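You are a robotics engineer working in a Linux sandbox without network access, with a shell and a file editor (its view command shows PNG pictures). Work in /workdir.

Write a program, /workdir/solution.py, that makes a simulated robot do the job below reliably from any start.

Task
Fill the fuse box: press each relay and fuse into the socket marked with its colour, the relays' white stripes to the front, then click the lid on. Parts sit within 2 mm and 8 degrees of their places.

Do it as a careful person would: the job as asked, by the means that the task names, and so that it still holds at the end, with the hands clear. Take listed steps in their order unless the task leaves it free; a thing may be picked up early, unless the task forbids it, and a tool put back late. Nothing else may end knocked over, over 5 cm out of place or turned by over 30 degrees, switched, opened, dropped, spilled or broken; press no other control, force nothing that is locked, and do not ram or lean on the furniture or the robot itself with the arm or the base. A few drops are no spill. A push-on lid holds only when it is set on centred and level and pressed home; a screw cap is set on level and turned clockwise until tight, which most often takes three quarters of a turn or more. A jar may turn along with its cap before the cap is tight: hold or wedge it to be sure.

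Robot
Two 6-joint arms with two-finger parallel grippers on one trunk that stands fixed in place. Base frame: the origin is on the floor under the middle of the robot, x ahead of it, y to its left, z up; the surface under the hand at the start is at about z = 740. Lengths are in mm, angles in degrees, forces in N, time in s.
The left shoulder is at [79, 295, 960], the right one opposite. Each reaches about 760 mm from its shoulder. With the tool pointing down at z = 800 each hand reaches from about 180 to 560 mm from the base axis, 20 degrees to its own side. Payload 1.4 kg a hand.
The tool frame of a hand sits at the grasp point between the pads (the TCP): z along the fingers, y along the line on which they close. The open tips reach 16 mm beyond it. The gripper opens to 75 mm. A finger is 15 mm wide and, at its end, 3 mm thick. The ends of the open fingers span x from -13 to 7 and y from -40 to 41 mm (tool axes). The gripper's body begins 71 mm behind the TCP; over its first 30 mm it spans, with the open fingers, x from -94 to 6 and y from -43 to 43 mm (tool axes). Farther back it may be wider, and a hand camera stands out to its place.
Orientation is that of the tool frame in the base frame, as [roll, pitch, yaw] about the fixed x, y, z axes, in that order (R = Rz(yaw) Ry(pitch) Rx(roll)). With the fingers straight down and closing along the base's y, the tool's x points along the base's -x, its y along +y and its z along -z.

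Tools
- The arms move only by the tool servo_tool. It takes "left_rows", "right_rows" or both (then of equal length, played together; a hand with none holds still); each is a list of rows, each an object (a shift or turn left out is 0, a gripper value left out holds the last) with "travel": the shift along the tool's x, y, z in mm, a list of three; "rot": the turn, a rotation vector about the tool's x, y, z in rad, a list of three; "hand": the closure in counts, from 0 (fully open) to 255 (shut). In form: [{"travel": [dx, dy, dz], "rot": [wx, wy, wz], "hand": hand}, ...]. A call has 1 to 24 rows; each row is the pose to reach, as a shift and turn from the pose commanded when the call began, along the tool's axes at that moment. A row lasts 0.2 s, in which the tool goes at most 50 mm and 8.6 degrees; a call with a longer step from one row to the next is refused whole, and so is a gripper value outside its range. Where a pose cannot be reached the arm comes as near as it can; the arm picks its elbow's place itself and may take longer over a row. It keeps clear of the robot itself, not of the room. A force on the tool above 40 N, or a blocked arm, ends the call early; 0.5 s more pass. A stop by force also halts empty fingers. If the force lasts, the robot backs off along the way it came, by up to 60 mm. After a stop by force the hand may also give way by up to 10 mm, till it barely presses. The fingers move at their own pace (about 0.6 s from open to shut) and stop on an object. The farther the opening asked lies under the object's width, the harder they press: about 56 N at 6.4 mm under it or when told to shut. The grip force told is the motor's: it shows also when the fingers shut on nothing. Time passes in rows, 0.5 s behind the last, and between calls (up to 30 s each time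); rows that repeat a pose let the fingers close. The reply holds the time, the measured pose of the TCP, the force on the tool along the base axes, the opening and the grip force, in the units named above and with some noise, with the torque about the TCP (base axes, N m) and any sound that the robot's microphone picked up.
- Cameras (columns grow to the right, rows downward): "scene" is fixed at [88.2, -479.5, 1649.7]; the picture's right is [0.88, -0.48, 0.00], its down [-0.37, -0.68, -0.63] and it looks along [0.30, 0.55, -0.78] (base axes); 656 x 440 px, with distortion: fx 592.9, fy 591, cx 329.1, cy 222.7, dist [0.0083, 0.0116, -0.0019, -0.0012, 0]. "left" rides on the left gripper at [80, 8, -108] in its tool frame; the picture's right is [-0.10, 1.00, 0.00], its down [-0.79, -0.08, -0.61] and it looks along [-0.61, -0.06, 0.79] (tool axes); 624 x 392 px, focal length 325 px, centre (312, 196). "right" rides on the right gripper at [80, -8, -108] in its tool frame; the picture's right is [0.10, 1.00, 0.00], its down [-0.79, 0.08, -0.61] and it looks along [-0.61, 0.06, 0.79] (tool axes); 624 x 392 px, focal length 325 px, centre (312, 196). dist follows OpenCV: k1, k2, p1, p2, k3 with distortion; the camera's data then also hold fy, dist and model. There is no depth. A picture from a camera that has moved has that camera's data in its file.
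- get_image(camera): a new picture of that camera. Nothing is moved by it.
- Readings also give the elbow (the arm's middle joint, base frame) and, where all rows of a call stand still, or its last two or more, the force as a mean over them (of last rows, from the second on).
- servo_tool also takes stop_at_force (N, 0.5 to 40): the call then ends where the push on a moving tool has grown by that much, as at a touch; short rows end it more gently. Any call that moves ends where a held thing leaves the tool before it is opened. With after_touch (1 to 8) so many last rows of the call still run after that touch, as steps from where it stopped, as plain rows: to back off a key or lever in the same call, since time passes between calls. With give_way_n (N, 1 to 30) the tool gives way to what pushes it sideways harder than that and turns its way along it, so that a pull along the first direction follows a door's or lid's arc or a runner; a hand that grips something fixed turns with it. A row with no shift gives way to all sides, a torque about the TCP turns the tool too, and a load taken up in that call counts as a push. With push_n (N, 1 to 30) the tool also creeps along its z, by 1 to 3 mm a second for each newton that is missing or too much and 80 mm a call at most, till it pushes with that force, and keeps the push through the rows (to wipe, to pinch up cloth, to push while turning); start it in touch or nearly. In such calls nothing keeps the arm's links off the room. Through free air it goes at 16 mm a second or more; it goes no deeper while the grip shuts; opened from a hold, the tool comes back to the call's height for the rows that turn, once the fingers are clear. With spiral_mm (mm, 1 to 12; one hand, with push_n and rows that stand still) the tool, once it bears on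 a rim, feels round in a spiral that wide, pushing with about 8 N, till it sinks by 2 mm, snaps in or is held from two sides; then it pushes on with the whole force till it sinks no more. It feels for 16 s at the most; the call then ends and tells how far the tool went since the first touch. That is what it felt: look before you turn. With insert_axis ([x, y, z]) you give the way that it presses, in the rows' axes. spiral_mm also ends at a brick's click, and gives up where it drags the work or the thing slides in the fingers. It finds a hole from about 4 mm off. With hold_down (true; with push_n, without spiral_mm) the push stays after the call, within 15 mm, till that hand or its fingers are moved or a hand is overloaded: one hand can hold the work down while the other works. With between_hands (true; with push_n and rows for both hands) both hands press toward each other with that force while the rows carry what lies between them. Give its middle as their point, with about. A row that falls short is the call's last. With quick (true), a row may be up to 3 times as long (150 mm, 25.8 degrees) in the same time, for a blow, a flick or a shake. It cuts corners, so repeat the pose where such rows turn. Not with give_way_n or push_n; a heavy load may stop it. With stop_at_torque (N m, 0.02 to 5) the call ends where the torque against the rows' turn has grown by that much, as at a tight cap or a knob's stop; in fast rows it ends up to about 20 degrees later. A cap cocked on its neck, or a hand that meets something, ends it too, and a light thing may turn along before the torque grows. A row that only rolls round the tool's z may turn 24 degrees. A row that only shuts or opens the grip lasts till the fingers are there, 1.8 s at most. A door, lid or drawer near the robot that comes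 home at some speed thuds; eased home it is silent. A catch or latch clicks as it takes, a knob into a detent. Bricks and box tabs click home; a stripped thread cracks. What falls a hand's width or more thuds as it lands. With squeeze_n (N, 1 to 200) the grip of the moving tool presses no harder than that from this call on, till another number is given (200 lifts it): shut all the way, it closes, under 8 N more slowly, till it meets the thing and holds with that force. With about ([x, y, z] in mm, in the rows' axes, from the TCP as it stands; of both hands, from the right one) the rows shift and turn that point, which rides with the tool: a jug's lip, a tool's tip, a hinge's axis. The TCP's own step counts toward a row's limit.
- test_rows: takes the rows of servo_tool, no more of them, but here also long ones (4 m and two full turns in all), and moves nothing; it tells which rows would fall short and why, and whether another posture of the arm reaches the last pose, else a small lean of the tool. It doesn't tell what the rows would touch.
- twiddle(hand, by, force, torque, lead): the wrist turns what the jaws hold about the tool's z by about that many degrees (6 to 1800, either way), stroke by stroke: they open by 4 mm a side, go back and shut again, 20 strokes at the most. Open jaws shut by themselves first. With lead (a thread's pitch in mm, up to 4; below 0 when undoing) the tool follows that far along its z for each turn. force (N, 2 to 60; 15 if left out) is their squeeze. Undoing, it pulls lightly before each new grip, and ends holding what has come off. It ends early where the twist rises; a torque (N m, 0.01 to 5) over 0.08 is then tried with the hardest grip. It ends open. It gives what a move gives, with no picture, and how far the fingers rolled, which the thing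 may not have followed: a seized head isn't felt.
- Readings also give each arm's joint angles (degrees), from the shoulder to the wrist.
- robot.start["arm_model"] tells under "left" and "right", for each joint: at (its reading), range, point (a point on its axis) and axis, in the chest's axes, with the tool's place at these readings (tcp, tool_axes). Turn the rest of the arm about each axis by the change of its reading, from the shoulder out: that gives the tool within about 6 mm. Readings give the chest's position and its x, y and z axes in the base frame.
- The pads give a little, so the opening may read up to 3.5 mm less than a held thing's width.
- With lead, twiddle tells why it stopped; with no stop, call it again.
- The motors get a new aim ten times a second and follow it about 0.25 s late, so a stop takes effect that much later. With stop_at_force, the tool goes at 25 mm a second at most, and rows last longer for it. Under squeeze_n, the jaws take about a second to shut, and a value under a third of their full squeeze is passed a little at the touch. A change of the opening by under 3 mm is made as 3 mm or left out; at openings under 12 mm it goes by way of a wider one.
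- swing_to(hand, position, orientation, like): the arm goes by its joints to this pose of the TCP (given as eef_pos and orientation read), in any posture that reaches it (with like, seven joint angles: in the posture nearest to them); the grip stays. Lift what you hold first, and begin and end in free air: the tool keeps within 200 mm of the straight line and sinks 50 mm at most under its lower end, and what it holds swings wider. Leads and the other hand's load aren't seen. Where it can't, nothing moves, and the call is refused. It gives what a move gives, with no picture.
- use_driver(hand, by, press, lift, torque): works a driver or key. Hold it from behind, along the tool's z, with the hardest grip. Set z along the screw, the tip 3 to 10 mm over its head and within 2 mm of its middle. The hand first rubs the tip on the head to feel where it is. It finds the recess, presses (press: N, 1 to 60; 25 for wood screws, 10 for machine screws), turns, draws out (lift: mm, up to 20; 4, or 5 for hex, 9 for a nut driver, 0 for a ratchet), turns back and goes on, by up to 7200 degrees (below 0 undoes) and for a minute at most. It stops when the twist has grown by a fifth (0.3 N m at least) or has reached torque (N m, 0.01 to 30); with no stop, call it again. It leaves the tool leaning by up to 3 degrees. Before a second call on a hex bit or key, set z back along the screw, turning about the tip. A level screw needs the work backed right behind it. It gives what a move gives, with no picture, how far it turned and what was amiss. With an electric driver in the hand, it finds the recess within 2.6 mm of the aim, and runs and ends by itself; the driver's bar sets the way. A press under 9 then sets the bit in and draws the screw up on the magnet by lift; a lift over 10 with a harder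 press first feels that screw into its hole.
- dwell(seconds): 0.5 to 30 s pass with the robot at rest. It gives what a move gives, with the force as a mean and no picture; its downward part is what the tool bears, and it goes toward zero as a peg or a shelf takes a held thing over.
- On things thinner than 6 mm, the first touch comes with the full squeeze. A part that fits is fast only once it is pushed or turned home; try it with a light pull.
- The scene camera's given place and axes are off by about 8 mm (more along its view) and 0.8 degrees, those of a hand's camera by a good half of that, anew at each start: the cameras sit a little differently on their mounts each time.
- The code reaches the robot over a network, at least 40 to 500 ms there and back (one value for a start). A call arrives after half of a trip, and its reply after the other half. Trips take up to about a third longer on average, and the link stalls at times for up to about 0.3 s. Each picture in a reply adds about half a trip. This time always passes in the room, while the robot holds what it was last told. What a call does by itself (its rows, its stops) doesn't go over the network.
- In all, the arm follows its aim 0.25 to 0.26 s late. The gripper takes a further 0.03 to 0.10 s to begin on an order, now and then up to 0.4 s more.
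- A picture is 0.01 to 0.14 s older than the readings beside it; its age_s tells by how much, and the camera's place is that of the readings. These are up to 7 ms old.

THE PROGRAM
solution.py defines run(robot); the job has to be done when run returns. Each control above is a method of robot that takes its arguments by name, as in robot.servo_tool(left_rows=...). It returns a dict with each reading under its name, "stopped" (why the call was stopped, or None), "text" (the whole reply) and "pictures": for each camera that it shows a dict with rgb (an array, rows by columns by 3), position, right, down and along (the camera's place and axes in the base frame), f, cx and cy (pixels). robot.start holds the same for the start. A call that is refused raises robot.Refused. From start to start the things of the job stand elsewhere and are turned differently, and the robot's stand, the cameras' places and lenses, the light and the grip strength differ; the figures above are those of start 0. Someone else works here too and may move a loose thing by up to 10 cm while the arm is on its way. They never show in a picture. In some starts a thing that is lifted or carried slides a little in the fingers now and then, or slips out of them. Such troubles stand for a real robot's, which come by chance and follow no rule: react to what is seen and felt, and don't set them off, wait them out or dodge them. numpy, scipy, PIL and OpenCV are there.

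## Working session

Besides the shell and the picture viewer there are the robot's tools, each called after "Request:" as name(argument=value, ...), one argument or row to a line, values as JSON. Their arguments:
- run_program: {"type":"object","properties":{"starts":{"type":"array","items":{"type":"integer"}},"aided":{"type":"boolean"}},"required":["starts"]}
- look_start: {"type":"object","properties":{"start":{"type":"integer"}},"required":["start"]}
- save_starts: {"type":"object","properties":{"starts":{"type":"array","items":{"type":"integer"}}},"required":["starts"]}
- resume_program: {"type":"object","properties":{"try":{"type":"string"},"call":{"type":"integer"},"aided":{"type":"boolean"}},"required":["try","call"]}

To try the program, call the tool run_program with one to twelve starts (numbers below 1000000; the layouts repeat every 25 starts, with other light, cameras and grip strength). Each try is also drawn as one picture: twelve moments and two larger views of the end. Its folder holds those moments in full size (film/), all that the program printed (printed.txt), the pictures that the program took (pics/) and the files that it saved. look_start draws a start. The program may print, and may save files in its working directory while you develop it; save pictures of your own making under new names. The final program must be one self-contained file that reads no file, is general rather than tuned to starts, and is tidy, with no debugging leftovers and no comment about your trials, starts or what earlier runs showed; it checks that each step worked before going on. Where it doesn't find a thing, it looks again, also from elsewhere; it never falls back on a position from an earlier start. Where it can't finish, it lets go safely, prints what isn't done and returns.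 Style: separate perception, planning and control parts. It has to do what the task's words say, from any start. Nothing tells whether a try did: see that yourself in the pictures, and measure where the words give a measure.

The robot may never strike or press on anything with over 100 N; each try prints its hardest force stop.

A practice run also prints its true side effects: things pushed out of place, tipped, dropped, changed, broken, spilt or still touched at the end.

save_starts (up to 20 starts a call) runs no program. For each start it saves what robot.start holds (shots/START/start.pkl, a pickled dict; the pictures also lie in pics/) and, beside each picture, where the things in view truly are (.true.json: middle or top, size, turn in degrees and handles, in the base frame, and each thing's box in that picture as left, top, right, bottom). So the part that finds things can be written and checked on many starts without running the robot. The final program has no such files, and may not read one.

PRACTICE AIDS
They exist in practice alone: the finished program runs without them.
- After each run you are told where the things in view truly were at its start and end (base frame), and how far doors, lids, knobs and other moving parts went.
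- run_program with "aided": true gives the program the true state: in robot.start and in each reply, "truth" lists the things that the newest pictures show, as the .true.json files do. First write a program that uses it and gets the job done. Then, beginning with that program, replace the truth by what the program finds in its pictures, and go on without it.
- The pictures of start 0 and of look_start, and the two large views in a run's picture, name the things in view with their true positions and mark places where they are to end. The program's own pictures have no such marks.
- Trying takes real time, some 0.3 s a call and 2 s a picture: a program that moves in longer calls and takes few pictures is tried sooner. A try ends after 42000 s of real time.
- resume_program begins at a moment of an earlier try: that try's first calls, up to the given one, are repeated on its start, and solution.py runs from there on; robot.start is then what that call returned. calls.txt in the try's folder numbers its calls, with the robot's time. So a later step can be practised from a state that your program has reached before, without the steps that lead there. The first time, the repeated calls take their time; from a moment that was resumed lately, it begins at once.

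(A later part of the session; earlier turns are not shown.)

View /workdir/view/a.png

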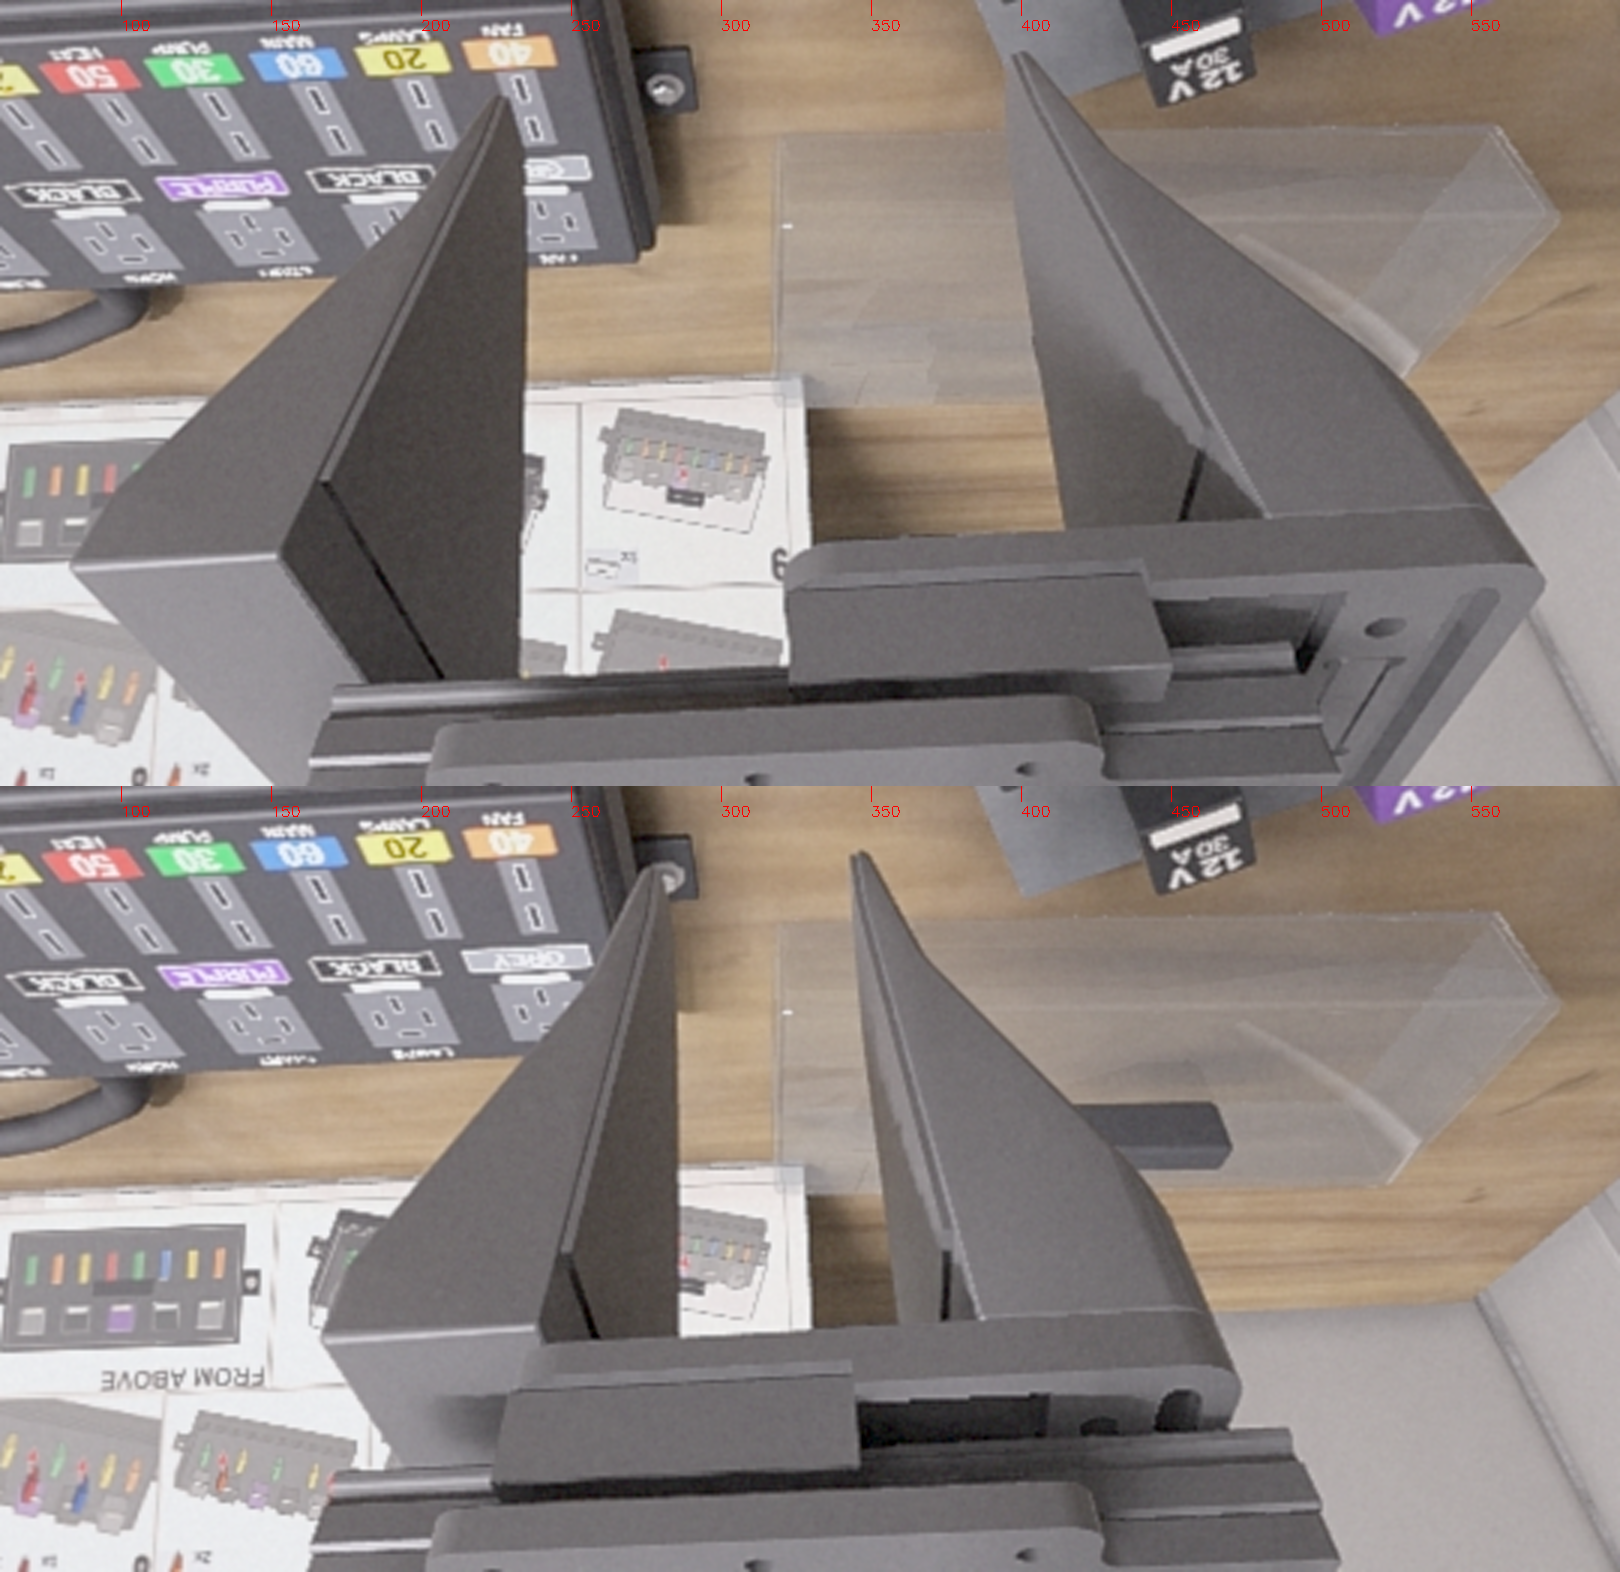

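```bash
cd /workdir; ls -la . src dev runs; cat src/a_geometry.py src/b_shapes.py
```

```text
.:
total 48
drwxr-xr-x  9 agent agent 4096 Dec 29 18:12 .
drwxr-xr-x 22 root  root  4096 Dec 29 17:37 ..
drwxr-xr-x  2 agent agent 4096 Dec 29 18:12 dev
drwxr-xr-x  2 agent agent 4096 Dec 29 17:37 pics
drwxr-xr-x  6 agent agent 4096 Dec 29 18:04 runs
drwxr-xr-x 34 agent agent 4096 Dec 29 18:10 shots
-rw-r--r--  1 agent agent 4553 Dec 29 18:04 solution.py
drwxr-xr-x  2 agent agent 4096 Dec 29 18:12 src
drwxr-xr-x  3 agent agent 4096 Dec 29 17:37 start0
drwxr-xr-x  2 agent agent 4096 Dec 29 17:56 view

dev:
total 84
drwxr-xr-x 2 agent agent 4096 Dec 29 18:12 .
drwxr-xr-x 9 agent agent 4096 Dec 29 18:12 ..
-rw-r--r-- 1 agent agent  786 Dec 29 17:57 e1.py
-rw-r--r-- 1 agent agent 1203 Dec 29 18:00 e2.py
-rw-r--r-- 1 agent agent  872 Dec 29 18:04 e3.py
-rw-r--r-- 1 agent agent 2151 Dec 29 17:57 head.py
-rw-r--r-- 1 agent agent 1530 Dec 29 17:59 kin.py
-rw-r--r-- 1 agent agent 1715 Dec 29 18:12 lib.py
-rw-r--r-- 1 agent agent  523 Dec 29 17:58 mm.py
-rw-r--r-- 1 agent agent  553 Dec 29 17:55 mont.py
-rw-r--r-- 1 agent agent  765 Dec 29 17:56 mont2.py
-rw-r--r-- 1 agent agent 1164 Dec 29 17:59 t1.py
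-rw-r--r-- 1 agent agent 2899 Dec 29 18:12 t10.py
-rw-r--r-- 1 agent agent  843 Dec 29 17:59 t2.py
-rw-r--r-- 1 agent agent 1038 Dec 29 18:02 t3.py
-rw-r--r-- 1 agent agent 3182 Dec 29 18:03 t4.py
-rw-r--r-- 1 agent agent 2275 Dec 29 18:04 t5.py
-rw-r--r-- 1 agent agent 1367 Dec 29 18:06 t6.py
-rw-r--r-- 1 agent agent 1260 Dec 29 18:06 t7.py
-rw-r--r-- 1 agent agent  655 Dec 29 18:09 t8.py
-rw-r--r-- 1 agent agent 2034 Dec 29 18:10 t9.py

runs:
total 24
drwxr-xr-x 6 agent agent 4096 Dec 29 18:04 .
drwxr-xr-x 9 agent agent 4096 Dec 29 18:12 ..
drwxr-xr-x 3 agent agent 4096 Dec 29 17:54 002_start1
drwxr-xr-x 4 agent agent 4096 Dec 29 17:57 004_start0
drwxr-xr-x 4 agent agent 4096 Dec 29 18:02 005_start0
drwxr-xr-x 4 agent agent 4096 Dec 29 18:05 006_start0

src:
total 32
drwxr-xr-x 2 agent agent  4096 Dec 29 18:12 .
drwxr-xr-x 9 agent agent  4096 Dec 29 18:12 ..
-rw-r--r-- 1 agent agent  1617 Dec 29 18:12 a_geometry.py
-rw-r--r-- 1 agent agent  6553 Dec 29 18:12 b_shapes.py
-rw-r--r-- 1 agent agent 11490 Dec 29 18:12 c_vision.py
"""Fill a fuse box with relays and fuses, then click its lid on."""
import cv2
import numpy as np
from scipy.spatial.transform import Rotation

# ======================================================================================
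# Geometry. Lengths are in mm, angles in degrees; a pose is a 4x4 matrix.
# A thing's own frame has x to its rear, y to its left and z up.
# ======================================================================================

X, Y, Z = np.eye(3)


def pose(place=(0, 0, 0), turn=np.eye(3)):
    matrix = np.eye(4)
    matrix[:3, :3], matrix[:3, 3] = turn, place
    return matrix


def turn_about(vector):
    return Rotation.from_rotvec(vector, degrees=True).as_matrix()


def turn_vector(matrix):
    return Rotation.from_matrix(matrix[:3, :3]).as_rotvec(degrees=True)


def inverse(matrix):
    back = matrix[:3, :3].T
    return pose(-back @ matrix[:3, 3], back)


def apply(matrix, points):
    return np.asarray(points, float) @ matrix[:3, :3].T + matrix[:3, 3]


def shifted(matrix, shift):
    """The same pose, moved along the base axes."""
    return pose(shift) @ matrix


def level_pose(place, yaw):
    return pose(place, turn_about(Z * yaw))


def yaw_of(matrix):
    return np.degrees(np.arctan2(matrix[1, 0] - matrix[0, 1], matrix[0, 0] + matrix[1, 1]))


def difference(first, second):
    """Shift and turn vector, along the base axes, that lead from one pose to another."""
    return second[:3, 3] - first[:3, 3], turn_vector(second[:3, :3] @ first[:3, :3].T)


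def unit(vectors):
    return vectors / (np.linalg.norm(vectors, axis=-1, keepdims=True) + 1e-9)


# ======================================================================================
# Perception: what the things look like
# ======================================================================================

BENCH_Z = 740.0
PAINT = {
    "orange": (240, 115, 35), "yellow": (235, 200, 30), "green": (35, 175, 75),
    "red": (215, 30, 35), "blue": (35, 105, 220), "purple": (115, 55, 175),
    "grey": (140, 140, 150), "black": (30, 30, 33), "white": (230, 230, 230),
    "wood": (160, 120, 78), "holder": (100, 100, 108), "box": (58, 56, 62),
    "socket": (110, 108, 122), "handle": (50, 50, 58), "print": (170, 170, 175),
    "some fuse": (220, 110, 35), "some relay": (95, 75, 100),
}
BRIGHTER = np.ones(3) / np.sqrt(3)
ANY_CONTRAST = np.zeros(3)
CORNER_SIGNS = np.array([(a, b, c) for a in (-1, 1) for b in (-1, 1) for c in (-1, 1)])


def contrast_of(colour):
    """The direction in colour space in which a paint stands out from dull surroundings."""
    chroma = np.array(PAINT[colour], float) - np.mean(PAINT[colour])
    if colour.startswith("some") or np.linalg.norm(chroma) < 50:
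        return ANY_CONTRAST
    return unit(chroma)


class Block:
    """A box with rounded edges, set in its shape's frame by a pose."""

    def __init__(self, place, size, colour, radius=0.0, creases=False, weight=1.0):
        self.pose = pose(place)
        self.half = np.array(size, float) / 2
        self.colour, self.radius, self.creases, self.weight = colour, radius, creases, weight

    def corners(self, margin=0.0):
        return apply(self.pose, CORNER_SIGNS * (self.half + margin))

    def faces(self, eye):
        """Outline and paint of each face that is turned to the eye."""
        local = apply(inverse(self.pose), eye)
        for axis in range(3):
            if abs(local[axis]) > self.half[axis]:
                side = CORNER_SIGNS[:, axis] == np.sign(local[axis])
                shade = 0.65 + 0.35 * abs(self.pose[2, axis])
                yield self.corners()[side][[0, 1, 3, 2]], np.array(PAINT[self.colour]) * shade

    def lines(self, eye):
        """The edges seen from the eye: ends, outward direction, radius, contrast, weight."""
        local, core = apply(inverse(self.pose), eye), self.half - self.radius
        for along in range(3):
            a, b = (along + 1) % 3, (along + 2) % 3
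            for signs in ((-1, -1), (-1, 1), (1, -1), (1, 1)):
                seen = [s * local[k] > self.half[k] for s, k in zip(signs, (a, b))]
                if not any(seen) or (all(seen) and not self.creases):
                    continue
                out = np.zeros(3)
                out[[a, b]] = signs
                reach = np.eye(3)[along] * core[along]
                ends = apply(self.pose, [out * core - reach, out * core + reach])
                contrast = ANY_CONTRAST if all(seen) else contrast_of(self.colour)
                yield ends, self.pose[:3, :3] @ out, self.radius, contrast, self.weight

    def hides(self, eye, points, margin):
        """Which points lie behind this block, grown by the margin."""
        back = inverse(self.pose)
        start = apply(back, eye)
        ray = apply(back, points) - start + 1e-9
        low, high = (-self.half - margin - start) / ray, (self.half + margin - start) / ray
        enter, leave = np.minimum(low, high).max(1), np.maximum(low, high).min(1)
        return (enter < leave) & (leave > 0) & (enter < 1 - (2 * margin + 2) / np.linalg.norm(ray, axis=1))


class Mark:
    """A printed rectangle on a face; sides names its clean edges: front, rear, left, right."""

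    def __init__(self, place, size, colour, sides="frlr", weight=1.0):
        self.pose = pose(place)
        self.half = np.array([size[0], size[1], 0.0]) / 2
        self.colour, self.sides, self.weight = colour, sides, weight

    def faces(self, eye):
        if apply(inverse(self.pose), eye)[2] > 0:
            yield apply(self.pose, CORNER_SIGNS[[0, 2, 6, 4]] * self.half), np.array(PAINT[self.colour])

    def lines(self, eye):
        if unit(apply(inverse(self.pose), eye))[2] < 0.1:
            return
        for flag, out, along in zip(self.sides, (-X, X, Y, -Y), (Y, Y, X, X)):
            if flag != "-":
                ends = apply(self.pose, [(out - along) * self.half, (out + along) * self.half])
                yield ends, self.pose[:3, :3] @ out, 0.0, BRIGHTER, self.weight


def placed(pieces, where):
    """Fresh pieces of a part, moved to their place in a larger shape."""
    for piece in pieces:
        piece.pose = where @ piece.pose
    return pieces


class Relay:
    """A part's origin is the middle of its body's underside; its pins reach below that."""
    name, colours = "relay", ("black", "grey", "purple")
    length, width, height, pins = 28.0, 28.0, 26.0, 12.0

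    @staticmethod
    def pieces(colour):
        return [Block((0, 0, 13), (28, 28, 26), colour, radius=1.5),
                Mark((-9.3, 0, 26), (5.0, 23.0), "white"),
                Mark((5, 0, 26), (12, 17), "print" if colour == "grey" else "socket", sides="----")]


class Fuse:
    name, colours = "fuse", ("yellow", "green", "orange", "red", "blue")
    length, width, height, pins = 30.0, 9.0, 22.0, 12.0

    @staticmethod
    def pieces(colour):
        return [Block((0, 0, 11), (30, 9, 22), colour, radius=0.6)]


HOLDER_HEIGHT = 20.0
HOLDER_SIZE = {Relay: (104, 160), Fuse: (106, 170)}
HOLDER_SLOTS = {Relay: [(-29, 58), (-29, 0), (-29, -58), (29, 29), (29, -29)],
                Fuse: [(x, y) for x in (-29, 29) for y in (69, 23, -23, -69)]}
BOX_HEIGHT = 32.0
SOCKETS = {Relay: [(31.0, 98.4 - 49.2 * i) for i in range(5)],
           Fuse: [(-22.2, 105.0 - 30 * i) for i in range(8)]}
LABEL_X = {Relay: 4.3, Fuse: -44.0}


def holder_pieces(kind):
    """A holder's origin is the middle of its top."""
    return [Block((0, 0, -HOLDER_HEIGHT / 2), (*HOLDER_SIZE[kind], HOLDER_HEIGHT), "holder", creases=True)]


def box_pieces():
    """The box's origin is the middle of its printed top."""
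    pieces = [Block((-1, 0, -BOX_HEIGHT / 2), (114, 250, BOX_HEIGHT), "box", weight=0)]
    for x, y in SOCKETS[Fuse]:
        pieces += [Mark((x, y, 0), (30.8, 11.3), "socket", sides="-rlr"),
                   Mark((LABEL_X[Fuse], y, 0), (10.2, 24.1), "some fuse")]
    for x, y in SOCKETS[Relay]:
        pieces += [Mark((x, y, 0), (30.1, 30.1), "socket", sides="-rlr"),
                   Mark((13.9, y, 0), (4.1, 22.1), "white"),
                   Mark((LABEL_X[Relay], y, 0), (10.7, 40.0), "print", sides="f-lr", weight=0.5)]
    return pieces
```

```bash
cd /workdir; cat src/c_vision.py; cat dev/lib.py; cat dev/head.py; cat dev/kin.py; cat dev/t10.py
```

```text
# ======================================================================================
# Perception: finding a shape in a picture and fitting its pose
# ======================================================================================

class View:
    """One picture. told is the camera's pose by the readings; covered marks useless pixels."""

    def __init__(self, picture):
        self.rgb = picture["rgb"].astype(np.float32)
        self.focal = np.array([picture["f"], picture.get("fy", picture["f"])])
        self.centre = np.array([picture["cx"], picture["cy"]]) - 0.5
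        self.distortion = np.array(picture.get("dist", np.zeros(5)), float)
        axes = np.array([picture["right"], picture["down"], picture["along"]]).T
        self.told = pose(picture["position"], Rotation.from_matrix(axes).as_matrix())
        self.covered = np.zeros(self.rgb.shape[:2], np.uint8)

    def pixels(self, points):
        """Where points given in the camera's frame show."""
        flat = points[..., :2] / np.maximum(points[..., 2:], 1e-3)
        if self.distortion.any():
            k1, k2, p1, p2, k3 = self.distortion
            x, y = np.clip(flat[..., 0], -2, 2), np.clip(flat[..., 1], -2, 2)
            r2 = x * x + y * y
            gain = 1 + r2 * (k1 + r2 * (k2 + r2 * k3))
            flat = np.stack([x * gain + 2 * p1 * x * y + p2 * (r2 + 2 * x * x),
                             y * gain + 2 * p2 * x * y + p1 * (r2 + 2 * y * y)], -1)
        return np.clip(flat * self.focal + self.centre, -5000, 5000)

    def colours(self, pixels, image=None):
        """The picture's values at a two-dimensional array of pixels."""
        image = self.rgb if image is None else image
        return cv2.remap(image, pixels.astype(np.float32), None, cv2.INTER_CUBIC, borderMode=cv2.BORDER_REPLICATE)

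    def usable(self, pixels):
        rows, columns = self.covered.shape
        u, v = np.round(pixels[..., 0]).astype(int), np.round(pixels[..., 1]).astype(int)
        inside = (u >= 3) & (u < columns - 3) & (v >= 3) & (v < rows - 3)
        return inside & (self.covered[np.clip(v, 0, rows - 1), np.clip(u, 0, columns - 1)] == 0)

    def cover(self, points, margin=3):
        """Mark the hull of points in the camera's frame as useless."""
        hull = cv2.convexHull(np.round(self.pixels(points)).astype(np.int32))
        cv2.fillConvexPoly(self.covered, hull, 1)
        cv2.polylines(self.covered, [hull], True, 1, 2 * margin + 1)


class EdgePoints:
    """Points along the edges of a shape that show in a view."""
    SPACING = 3.0

    def __init__(self, view, pieces, seen):
        eye = inverse(seen)[:3, 3]
        rows = []
        for owner, piece in enumerate(pieces):
            for ends, out, radius, contrast, weight in piece.lines(eye) if piece.weight else ():
                length = np.linalg.norm(np.diff(view.pixels(apply(seen, ends)), axis=0))
                if length < 5:
                    continue
                count = int(min((length - 4) / self.SPACING + 1, 60))
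                share = (2 + (length - 4) * (np.arange(count) + 0.5) / count) / length
                points = ends[0] + share[:, None] * (ends[1] - ends[0])
                along = unit(ends[1] - ends[0])
                across = unit(np.cross(along, ends[0] - eye))
                across *= np.sign(across @ out)
                rest = np.r_[across, along, contrast, weight, owner]
                rows.append(np.c_[points + radius * across, np.tile(rest, (count, 1))])
        table = np.vstack(rows) if rows else np.zeros((0, 14))
        in_camera = apply(seen, table[:, :3])
        keep = view.usable(view.pixels(in_camera)) & (in_camera[:, 2] > 20)
        for owner, piece in enumerate(pieces):
            if isinstance(piece, Block):
                keep &= ~piece.hides(eye, table[:, :3], 1.0) | (table[:, 13] == owner) | self.rests_on(piece, table)
        table = table[keep]
        self.points, self.across, self.along = table[:, :3], table[:, 3:6], table[:, 6:9]
        self.contrast, self.weight, self.owner = table[:, 9:12], table[:, 12], table[:, 13].astype(int)

    @staticmethod
    def rests_on(block, table):
        return apply(inverse(block.pose), table[:, :3])[:, 2] > block.half[2] - 0.7

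    def search(self, view, seen, reach):
        """For each point: the nearby edge in the picture, its normal, and how clear it is."""
        at = view.pixels(apply(seen, self.points))
        tangent = unit(view.pixels(apply(seen, self.points + 0.1 * self.along)) - at)
        normal = tangent[:, ::-1] * (1, -1)
        normal *= np.sign(((view.pixels(apply(seen, self.points + 0.1 * self.across)) - at) * normal).sum(1))[:, None]
        steps = np.arange(-2 * reach - 4, 2 * reach + 5) / 2
        line = at[:, None] + steps[None, :, None] * normal[:, None]
        profile = sum(view.colours(line + side * tangent[:, None]) for side in (-1.5, -0.5, 0.5, 1.5)) / 4
        slope = (profile[:, :-4] + profile[:, 1:-3] - profile[:, 3:-1] - profile[:, 4:]) / 3
        steps = steps[2:-2]
        directed = self.contrast.any(1)[:, None]
        response = np.where(directed, np.einsum("nsc,nc->ns", slope, self.contrast), np.linalg.norm(slope, axis=2))
        middle = response[:, 1:-1]
        peak = (middle >= response[:, :-2]) & (middle > response[:, 2:]) & (middle > 0)
        merit = peak * np.sqrt(np.maximum(middle, 0)) * np.exp(-0.5 * (steps[1:-1] / (0.8 * reach)) ** 2)
        best, each = merit.argmax(1) + 1, np.arange(len(at))
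        before, top, after = (response[each, best + k] for k in (-1, 0, 1))
        offset = steps[best] + 0.25 * (before - after) / np.minimum(before - 2 * top + after, -1e-6)
        clear = np.clip((top - 2.5) / 8, 0, 1) * (merit.max(1) > 0)
        return at + np.clip(offset, -reach - 1, reach + 1)[:, None] * normal, normal, clear


class Fit:
    """A shape's pose in the camera's frame, fitted to the edges in a view.

    freedom is how far the pose may be off the guess along and about the shape's x, y and z.
    support is the share of edge points that were found, count how many that is.
    """
    SCATTER = 1.0

    def __init__(self, view, pieces, guess, freedom, reaches=(7, 5, 3, 2, 2)):
        self.seen, self.support, self.count = guess, 0.0, 0
        stiffness = np.diag(1 / np.array(freedom, float) ** 2)
        for reach in reaches:
            self.edges = EdgePoints(view, pieces, self.seen)
            if len(self.edges.points) < 6:
                self.support, self.count = 0.0, 0
                return
            targets, normals, clear = self.edges.search(view, self.seen, reach)
            for tolerance in (reach, reach / 2, reach / 3.5):
                errors = self.step(view, targets, normals, clear, tolerance, guess, stiffness)
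            self.found = (np.abs(errors) < 0.9) & (clear > 0.15)
            self.support, self.count = self.found.mean(), int(self.found.sum())
        self.errors = errors

    def step(self, view, targets, normals, clear, tolerance, guess, stiffness):
        points = self.edges.points
        in_camera = apply(self.seen, points)
        errors = ((targets - view.pixels(in_camera)) * normals).sum(1)
        scaled = normals * view.focal / in_camera[:, 2:]
        push = np.c_[scaled, -(scaled * in_camera[:, :2]).sum(1) / in_camera[:, 2]] @ self.seen[:3, :3]
        jacobian = np.c_[push, np.cross(points, push) * np.pi / 180]
        weights = self.edges.weight * clear / (1 + (errors / tolerance) ** 2) ** 2 / self.SCATTER ** 2
        off = inverse(guess) @ self.seen
        self.information = jacobian.T @ (jacobian * weights[:, None]) + stiffness
        pull = jacobian.T @ (errors * weights) - stiffness @ np.r_[off[:3, 3], turn_vector(off)]
        change = np.linalg.solve(self.information, pull)
        self.seen = self.seen @ pose(change[:3], turn_about(change[3:]))
        return errors - jacobian @ change


def shades(image):
    """Brightest and darkest channel: vivid paints of any hue look alike in them."""
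    return np.dstack([image.max(2), image.min(2)]).astype(np.float32)


def draw_flat(pieces, eye, height, half, cell):
    """A shape on the bench as it shows from the eye on the level plane at that height."""
    fine = 3
    size = (2 * np.array(half) + 1) * fine
    canvas = np.full((*size, 3), PAINT["wood"], np.uint8)
    order = sorted(pieces, key=lambda piece: (piece.pose[2, 3] + piece.half[2] > 1,
                                              isinstance(piece, Mark), -np.linalg.norm(piece.pose[:3, 3] - eye)))
    for piece in order:
        for outline, paint in piece.faces(eye):
            flat = eye[:2] + (outline[:, :2] - eye[:2]) * ((eye[2] - height) / (eye[2] - outline[:, 2:]))
            corners = (flat / cell * fine + (size - 1) / 2)[:, ::-1]
            cv2.fillConvexPoly(canvas, np.round(corners * 16).astype(np.int32), paint.tolist(), shift=4)
    return cv2.resize(shades(canvas), None, fx=1 / fine, fy=1 / fine, interpolation=cv2.INTER_AREA)


def likeness(image, valid, template):
    """Correlation of a template with the valid part of an image, lowered where little is valid."""
    def slide(picture, kernel):
        return cv2.matchTemplate(np.ascontiguousarray(picture), np.ascontiguousarray(kernel), cv2.TM_CCORR)

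    ones = np.ones(template.shape[:2], np.float32)
    template = template - template.mean((0, 1))
    image = (image - image[valid > 0].mean(0)) * valid[..., None]
    count = slide(valid, ones) + 1e-3
    cross, image_spread = slide(image, template), slide((image ** 2).sum(2), ones)
    template_spread = slide(valid, (template ** 2).sum(2))
    for channel in range(image.shape[2]):
        image_sum, template_sum = slide(image[..., channel], ones), slide(valid, template[..., channel])
        cross -= image_sum * template_sum / count
        image_spread -= image_sum ** 2 / count
        template_spread -= template_sum ** 2 / count
    score = cross / np.sqrt(np.maximum(image_spread, 30 * count) * np.maximum(template_spread, 30 * count))
    return score * np.sqrt(np.minimum(count / (0.6 * ones.size), 1))


def search_bench(view, camera, pieces, guess, span, turns, cell, height=0.0):
    """Score and level pose of the best match of a shape within span of a guess, tried at some turns."""
    corners = np.vstack([piece.corners() for piece in pieces if isinstance(piece, Block)])
    half = np.ceil((np.abs(corners[:, :2]).max(0) + 14) / cell).astype(int)
    wide = half + int(np.ceil(span / cell))
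    grid = np.dstack(np.meshgrid(*(np.arange(-n, n + 1) * cell for n in wide), [height], indexing="ij"))
    distance = np.linalg.norm(camera[:3, 3] - guess[:3, 3])
    smooth = cv2.GaussianBlur(shades(view.rgb), (0, 0), max(0.4 * cell * view.focal[0] / distance, 0.5))
    best = (0.0, guess)
    for turn in turns:
        frame = guess @ level_pose((0, 0, 0), turn)
        in_camera = apply(inverse(camera) @ frame, grid)
        pixels = view.pixels(in_camera)
        valid = (view.usable(pixels) & (in_camera[..., 2] > 20)).astype(np.float32)
        if valid.sum() < 100:
            continue
        template = draw_flat(pieces, apply(inverse(frame), camera[:3, 3]), height, half, cell)
        scores = likeness(view.colours(pixels, smooth), valid, cv2.GaussianBlur(template, (0, 0), 0.6))
        at = np.array(np.unravel_index(scores.argmax(), scores.shape))
        if scores.max() > best[0]:
            best = (float(scores.max()), frame @ pose((*((at - wide + half) * cell), 0)))
    return best


import glob, pickle, json, sys, time, os
for _f in sorted(glob.glob('/workdir/src/[a-y]_*.py')): exec(compile(open(_f).read(),_f,'exec'))
np.set_printoptions(suppress=True,precision=2,linewidth=200)
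def start(s): return pickle.load(open(f'/workdir/shots/{s}/start.pkl','rb'))
def truth(s):
    d={}
    for c in ['scene','left','right']:
        for t in json.load(open(f'/workdir/shots/{s}/pics/000_{c}.true.json'))['things']: d[(t['name'],tuple(t['centre']))]=t
    return list(d.values())
def overlay(view,fits,sc=2,crop=None,gamma=1):
    im=(255*(np.clip(view.rgb,0,255)/255)**gamma).astype(np.uint8)[:,:,::-1].copy()
    im=cv2.resize(im,None,fx=sc,fy=sc,interpolation=cv2.INTER_CUBIC)
    cov=cv2.resize(view.covered,None,fx=sc,fy=sc,interpolation=cv2.INTER_NEAREST)
    cs,_=cv2.findContours(cov,cv2.RETR_LIST,cv2.CHAIN_APPROX_NONE); cv2.drawContours(im,cs,-1,(255,128,0),1)
    for f in fits:
        if f is None or not f.count: continue
        px=view.pixels(apply(f.seen,f.edges.points))
        for p,ok in zip(px,f.found):
            cv2.circle(im,tuple(np.round(((p+.5)*sc-.5)*16).astype(int).tolist()),int(16*max(.7,sc/4)),(0,255,0) if ok else (0,0,255),-1,cv2.LINE_AA,4)
    if crop: im=im[crop[1]*sc:crop[3]*sc,crop[0]*sc:crop[2]*sc]
    return im
def montage(ims,cols,name='a',labels=None):
    h=max(i.shape[0] for i in ims); w=max(i.shape[1] for i in ims)
    ims=[np.pad(i,((0,h-i.shape[0]),(0,w-i.shape[1]),(0,0))) for i in ims]
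    for i,l in zip(ims,labels or []): cv2.putText(i,str(l),(4,16),0,.55,(0,255,255),2)
    while len(ims)%cols: ims.append(np.zeros_like(ims[0]))
    cv2.imwrite(f'/workdir/view/{name}.png',np.vstack([np.hstack(ims[i:i+cols]) for i in range(0,len(ims),cols)]))
import numpy as np, cv2, pickle, os, sys, time
from scipy.spatial.transform import Rotation as Rot
LOG=[]
def Rm(rpy): return Rot.from_euler('xyz',rpy,degrees=True).as_matrix()
DOWN=np.diag([-1.,1,-1])
def yawR(y,pitch=0): return Rot.from_euler('z',y,degrees=True).as_matrix()@Rot.from_euler('y',pitch,degrees=True).as_matrix()@DOWN
class Arm:
    def __init__(s,robot,side):
        s.robot=robot; s.side=side; s.upd(robot.start); s.cp=s.p.copy(); s.cR=s.R.copy()
    def upd(s,r):
        s.r=r; s.p=np.array(r[s.side+'_eef_pos']); s.R=Rm(r[s.side+'_orientation']); s.q=np.array(r[s.side+'_joint angles']); s.f=np.array(r[s.side+'_ft_force'])
    def rows(s,poses,hand=None,tag='',**kw):
        rows=[]
        for p,R in poses:
            row={'travel':[float(x) for x in s.cR.T@(p-s.cp)],'rot':[float(x) for x in Rot.from_matrix(s.cR.T@R).as_rotvec()]}
            if hand is not None: row['hand']=int(hand)
            rows.append(row)
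        r=s.robot.servo_tool(**{s.side+'_rows':rows},**kw)
        s.cp,s.cR=np.array(poses[-1][0],float),poses[-1][1].copy()
        s.upd(r)
        LOG.append(dict(kind='move',tag=tag,side=s.side,cp=s.cp.copy(),cR=s.cR.copy(),r=r))
        return r
    def go(s,p,R=None,step=30,hand=None,hold=0,**kw):
        p=np.array(p,float); R=s.cR if R is None else R
        rv=Rot.from_matrix(s.cR.T@R).as_rotvec()
        n=int(max(1,np.ceil(np.linalg.norm(p-s.cp)/step),np.ceil(np.degrees(np.linalg.norm(rv))/7)))
        poses=[(s.cp+(p-s.cp)*(i+1)/n, s.cR@Rot.from_rotvec(rv*(i+1)/n).as_matrix()) for i in range(n)]
        poses+= [poses[-1]]*hold
        while poses:
            r=s.rows(poses[:24],hand=hand,**kw); poses=poses[24:]
        return r
    def pic(s,tag='',cam=None):
        r=s.robot.get_image(camera=cam or s.side)
        LOG.append(dict(kind='pic',tag=tag,side=s.side,cp=s.cp.copy(),cR=s.cR.copy(),r=r,last=s.r))
        return r
    def show(s,t=''):
        print(t,'t=%.1f'%s.r['time_s'],'cmd',s.cp.round(1),'err',(s.p-s.cp).round(1),'rot',np.degrees(Rot.from_matrix(s.R@s.cR.T).as_rotvec()).round(2),'F',s.f,'q',s.q,s.r['stopped'])
def save(): pickle.dump(LOG,open('log.pkl','wb'))
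import numpy as np
from scipy.spatial.transform import Rotation as Rot
J=[0,1,3,4,5,6]
class Kin:
    def __init__(s,start,side):
        m=start['arm_model'][side]
        C=np.array(start['chest axes']).T; c=np.array(start['chest position'])
        C=np.eye(3); 
        s.at=np.array(m['at'])[J]; s.lim=np.array(m['range'])[J]
        s.pt=np.array(m['point'])[J]@C.T+c; ax=np.array(m['axis'])[J]@C.T; s.ax=ax/np.linalg.norm(ax,axis=1)[:,None]
        s.p0=C@np.array(m['tcp'])+c; s.R0=Rot.from_matrix(C@np.array(m['tool_axes']).T).as_matrix()
    def fk(s,q,jac=False):
        R=np.eye(3); t=np.zeros(3); A=[];P=[]
        for i in range(6):
            A.append(R@s.ax[i]); P.append(R@s.pt[i]+t)
            Ri=Rot.from_rotvec(s.ax[i]*np.radians(q[i]-s.at[i])).as_matrix()
            t=R@(s.pt[i]-Ri@s.pt[i])+t; R=R@Ri
        p=R@s.p0+t; Rt=R@s.R0
        if not jac: return p,Rt
        Jm=np.array([np.r_[np.cross(a,p-x),a] for a,x in zip(A,P)]).T
        return p,Rt,Jm
    def ik(s,p,R,q0=None,clip=False):
        q=np.array(s.at if q0 is None else q0,float)
        for _ in range(60):
            pp,RR,Jm=s.fk(q,True)
            e=np.r_[p-pp,Rot.from_matrix(R@RR.T).as_rotvec()]
            W=np.array([1,1,1,200,200,200.])
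            if np.linalg.norm(e*W)<1e-3: break
            A=Jm*W[:,None]
            d=np.degrees(np.linalg.solve(A.T@A+1e-0*np.eye(6),A.T@(e*W)))
            d*=min(1,15/np.abs(d).max()); q+=d
            if clip: q=np.clip(q,s.lim[:,0],s.lim[:,1])
        return q,np.linalg.norm(e*W)
exec(open('/workdir/dev/lib.py').read())
from scipy.optimize import least_squares
# refine the finger outline over many mounts
MOUNT=pose((79.85,7.85,-108.2),Rotation.from_matrix(np.array([[-0.0974,-0.787,-0.6092],[0.9952,-0.077,-0.0596],[0,-0.6121,0.7908]])).as_matrix())
def mount(side):
    F=np.diag([1,-1,1,1.]); G=np.diag([-1,1,1,1.])
    return MOUNT if side=='left' else F@MOUNT@G
class Line:
    weight=1.0
    def __init__(s,a,b,out): s.e=np.array([a,b],float); s.out=np.array(out,float)
    def lines(s,eye): yield s.e,s.out,0.0,ANY_CONTRAST,1.0
V=np.array([[6,24,-44],[7,6,-12],[6.5,2.5,16.3],[6.5,0,16.8],[-2,0,16.5],[-34,0,-25]],float)
def pieces(V):
    out=[]
    for sg in (-1,1):
        W=V*[1,sg,1]+[0,sg*37.5,0]
        for i,o in enumerate([(0,sg,0),(0,sg,0),(0,0,1),(0,-sg,0),(0,-sg,0)]): out.append(Line(W[i],W[i+1],o))
    return out
views=[(s,side,View(start(s)['pictures'][side])) for s in list(range(25))+[25,29,45,54,70,27,36] for side in ('left','right')]
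def coarse(view,P,seen):
    g=cv2.GaussianBlur(view.rgb,(0,0),1); gx=cv2.Sobel(g,cv2.CV_32F,1,0); gy=cv2.Sobel(g,cv2.CV_32F,0,1)
    E=EdgePoints(view,P,seen); at=view.pixels(apply(seen,E.points)); t=unit(view.pixels(apply(seen,E.points+E.along*.1))-at); n=t[:,::-1]*(1,-1)
    G=np.array(np.meshgrid(np.arange(-8,9,1.),np.arange(-8,9,1.),np.arange(-8,9,1.))).reshape(3,-1).T
    px=view.pixels(apply(seen,E.points[None]+G[:,None]))
    r=np.linalg.norm(view.colours(px,gx)*n[None,:,:1]+view.colours(px,gy)*n[None,:,1:],axis=2)
    sc=np.sqrt(np.minimum(r,200)).mean(1); return seen@pose(G[sc.argmax()])
seens=[coarse(v,pieces(V),inverse(mount(side))) for s,side,v in views]
for it in range(4):
    fits=[Fit(v,pieces(V),inverse(mount(side)),(5,5,5,.5,.5,.5),reaches=()) for s,side,v in views]
    fits=[Fit(v,pieces(V),sn,(5,5,5,.5,.5,.5),reaches=(4,3,2) if it==0 else (3,2)) for (s,side,v),sn in zip(views,seens)]
    seens=[f.seen for f in fits]
    D=np.array([np.r_[(mount(side)@f.seen)[:3,3],turn_vector(mount(side)@f.seen)] for (s,side,v),f in zip(views,fits)])
    print('support',np.array([f.support for f in fits]).round(2).mean(),'mean',D.mean(0),'std',D.std(0))
    obs=[]
    for (s,side,v),f in zip(views,fits):
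        t,n,c=f.edges.search(v,f.seen,3); obs.append((v,f.seen,t,c,f.edges.owner))
    def res(x):
        P=pieces(V+x.reshape(-1,3)); out=[x*1.]
        for v,sn,t,c,ow in obs:
            e=np.array([v.pixels(apply(sn,p.e)) for p in P])[ow]; d=unit(e[:,1]-e[:,0]); r=t-e[:,0]
            out.append((r[:,0]*d[:,1]-r[:,1]*d[:,0])*c)
        return np.concatenate(out)
    x=least_squares(res,np.zeros(V.size),loss='cauchy',f_scale=.5).x.reshape(-1,3); x[3:,1]=0; V=V+x
    sh=D.mean(0)[:3]*[1,0,1]; V=V+sh; seens=[sn@pose(-sh) for sn in seens]
    print(V)
print(np.array([f.support for f in fits]))
montage([overlay(views[i][2],[fits[i]],3,(150,120,520,330)) for i in (0,1,6,17)],2)
```

```bash
cd /workdir; sed -i '/reaches=())/d' dev/t10.py; time python dev/t10.py
```

```text
support 0.61484375 mean [-0.61  0.61  1.41  0.    0.84  0.01] std [3.86 2.95 4.76 0.2  0.31 0.11]
[[  6.66  21.12 -42.63]
 [  6.78   7.13 -11.91]
 [  6.73   1.51  18.46]
 [-16.93   0.    12.95]
 [ -4.78   0.    13.05]
 [-37.96   0.   -23.51]]
support 0.70609375 mean [-0.04  0.64  0.13  0.01  1.08  0.02] std [3.85 2.95 4.67 0.27 0.44 0.16]
[[  6.7   20.93 -42.57]
 [  6.55   7.5  -11.82]
 [  7.88   0.35  18.62]
 [ -6.17   0.    11.34]
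 [-10.48   0.     5.96]
 [-38.25   0.   -23.12]]
support 0.7246874999999999 mean [-0.15  0.67  0.55  0.01  1.17  0.03] std [3.84 2.95 4.72 0.3  0.49 0.16]
[[  6.56  20.91 -42.03]
 [  6.4    7.64 -11.6 ]
 [  7.57   0.7   18.13]
 [ -3.8    0.    12.65]
 [-14.35   0.     3.35]
 [-38.22   0.   -22.72]]
support 0.7215625 mean [-0.08  0.69  0.25  0.02  1.19  0.07] std [3.84 2.96 4.74 0.32 0.53 0.18]
[[  6.49  20.9  -41.78]
 [  6.31   7.72 -11.55]
 [  7.24   0.96  18.16]
 [ -4.06   0.    13.81]
 [-16.79   0.     1.52]
 [-38.16   0.   -22.58]]
[0.66 0.74 0.69 0.59 0.73 0.72 0.71 0.7  0.68 0.73 0.71 0.74 0.66 0.7  0.72 0.74 0.73 0.69 0.77 0.73 0.69 0.77 0.72 0.7  0.64 0.7  0.66 0.72 0.68 0.81 0.68 0.72 0.7  0.75 0.76 0.74 0.72 0.66 0.69
 0.75 0.8  0.79 0.65 0.76 0.72 0.73 0.72 0.75 0.69 0.77 0.76 0.73 0.72 0.74 0.7  0.75 0.72 0.76 0.79 0.79 0.74 0.75 0.7  0.75]
real	0m23.244s
user	0m31.072s
sys	0m1.045s
```

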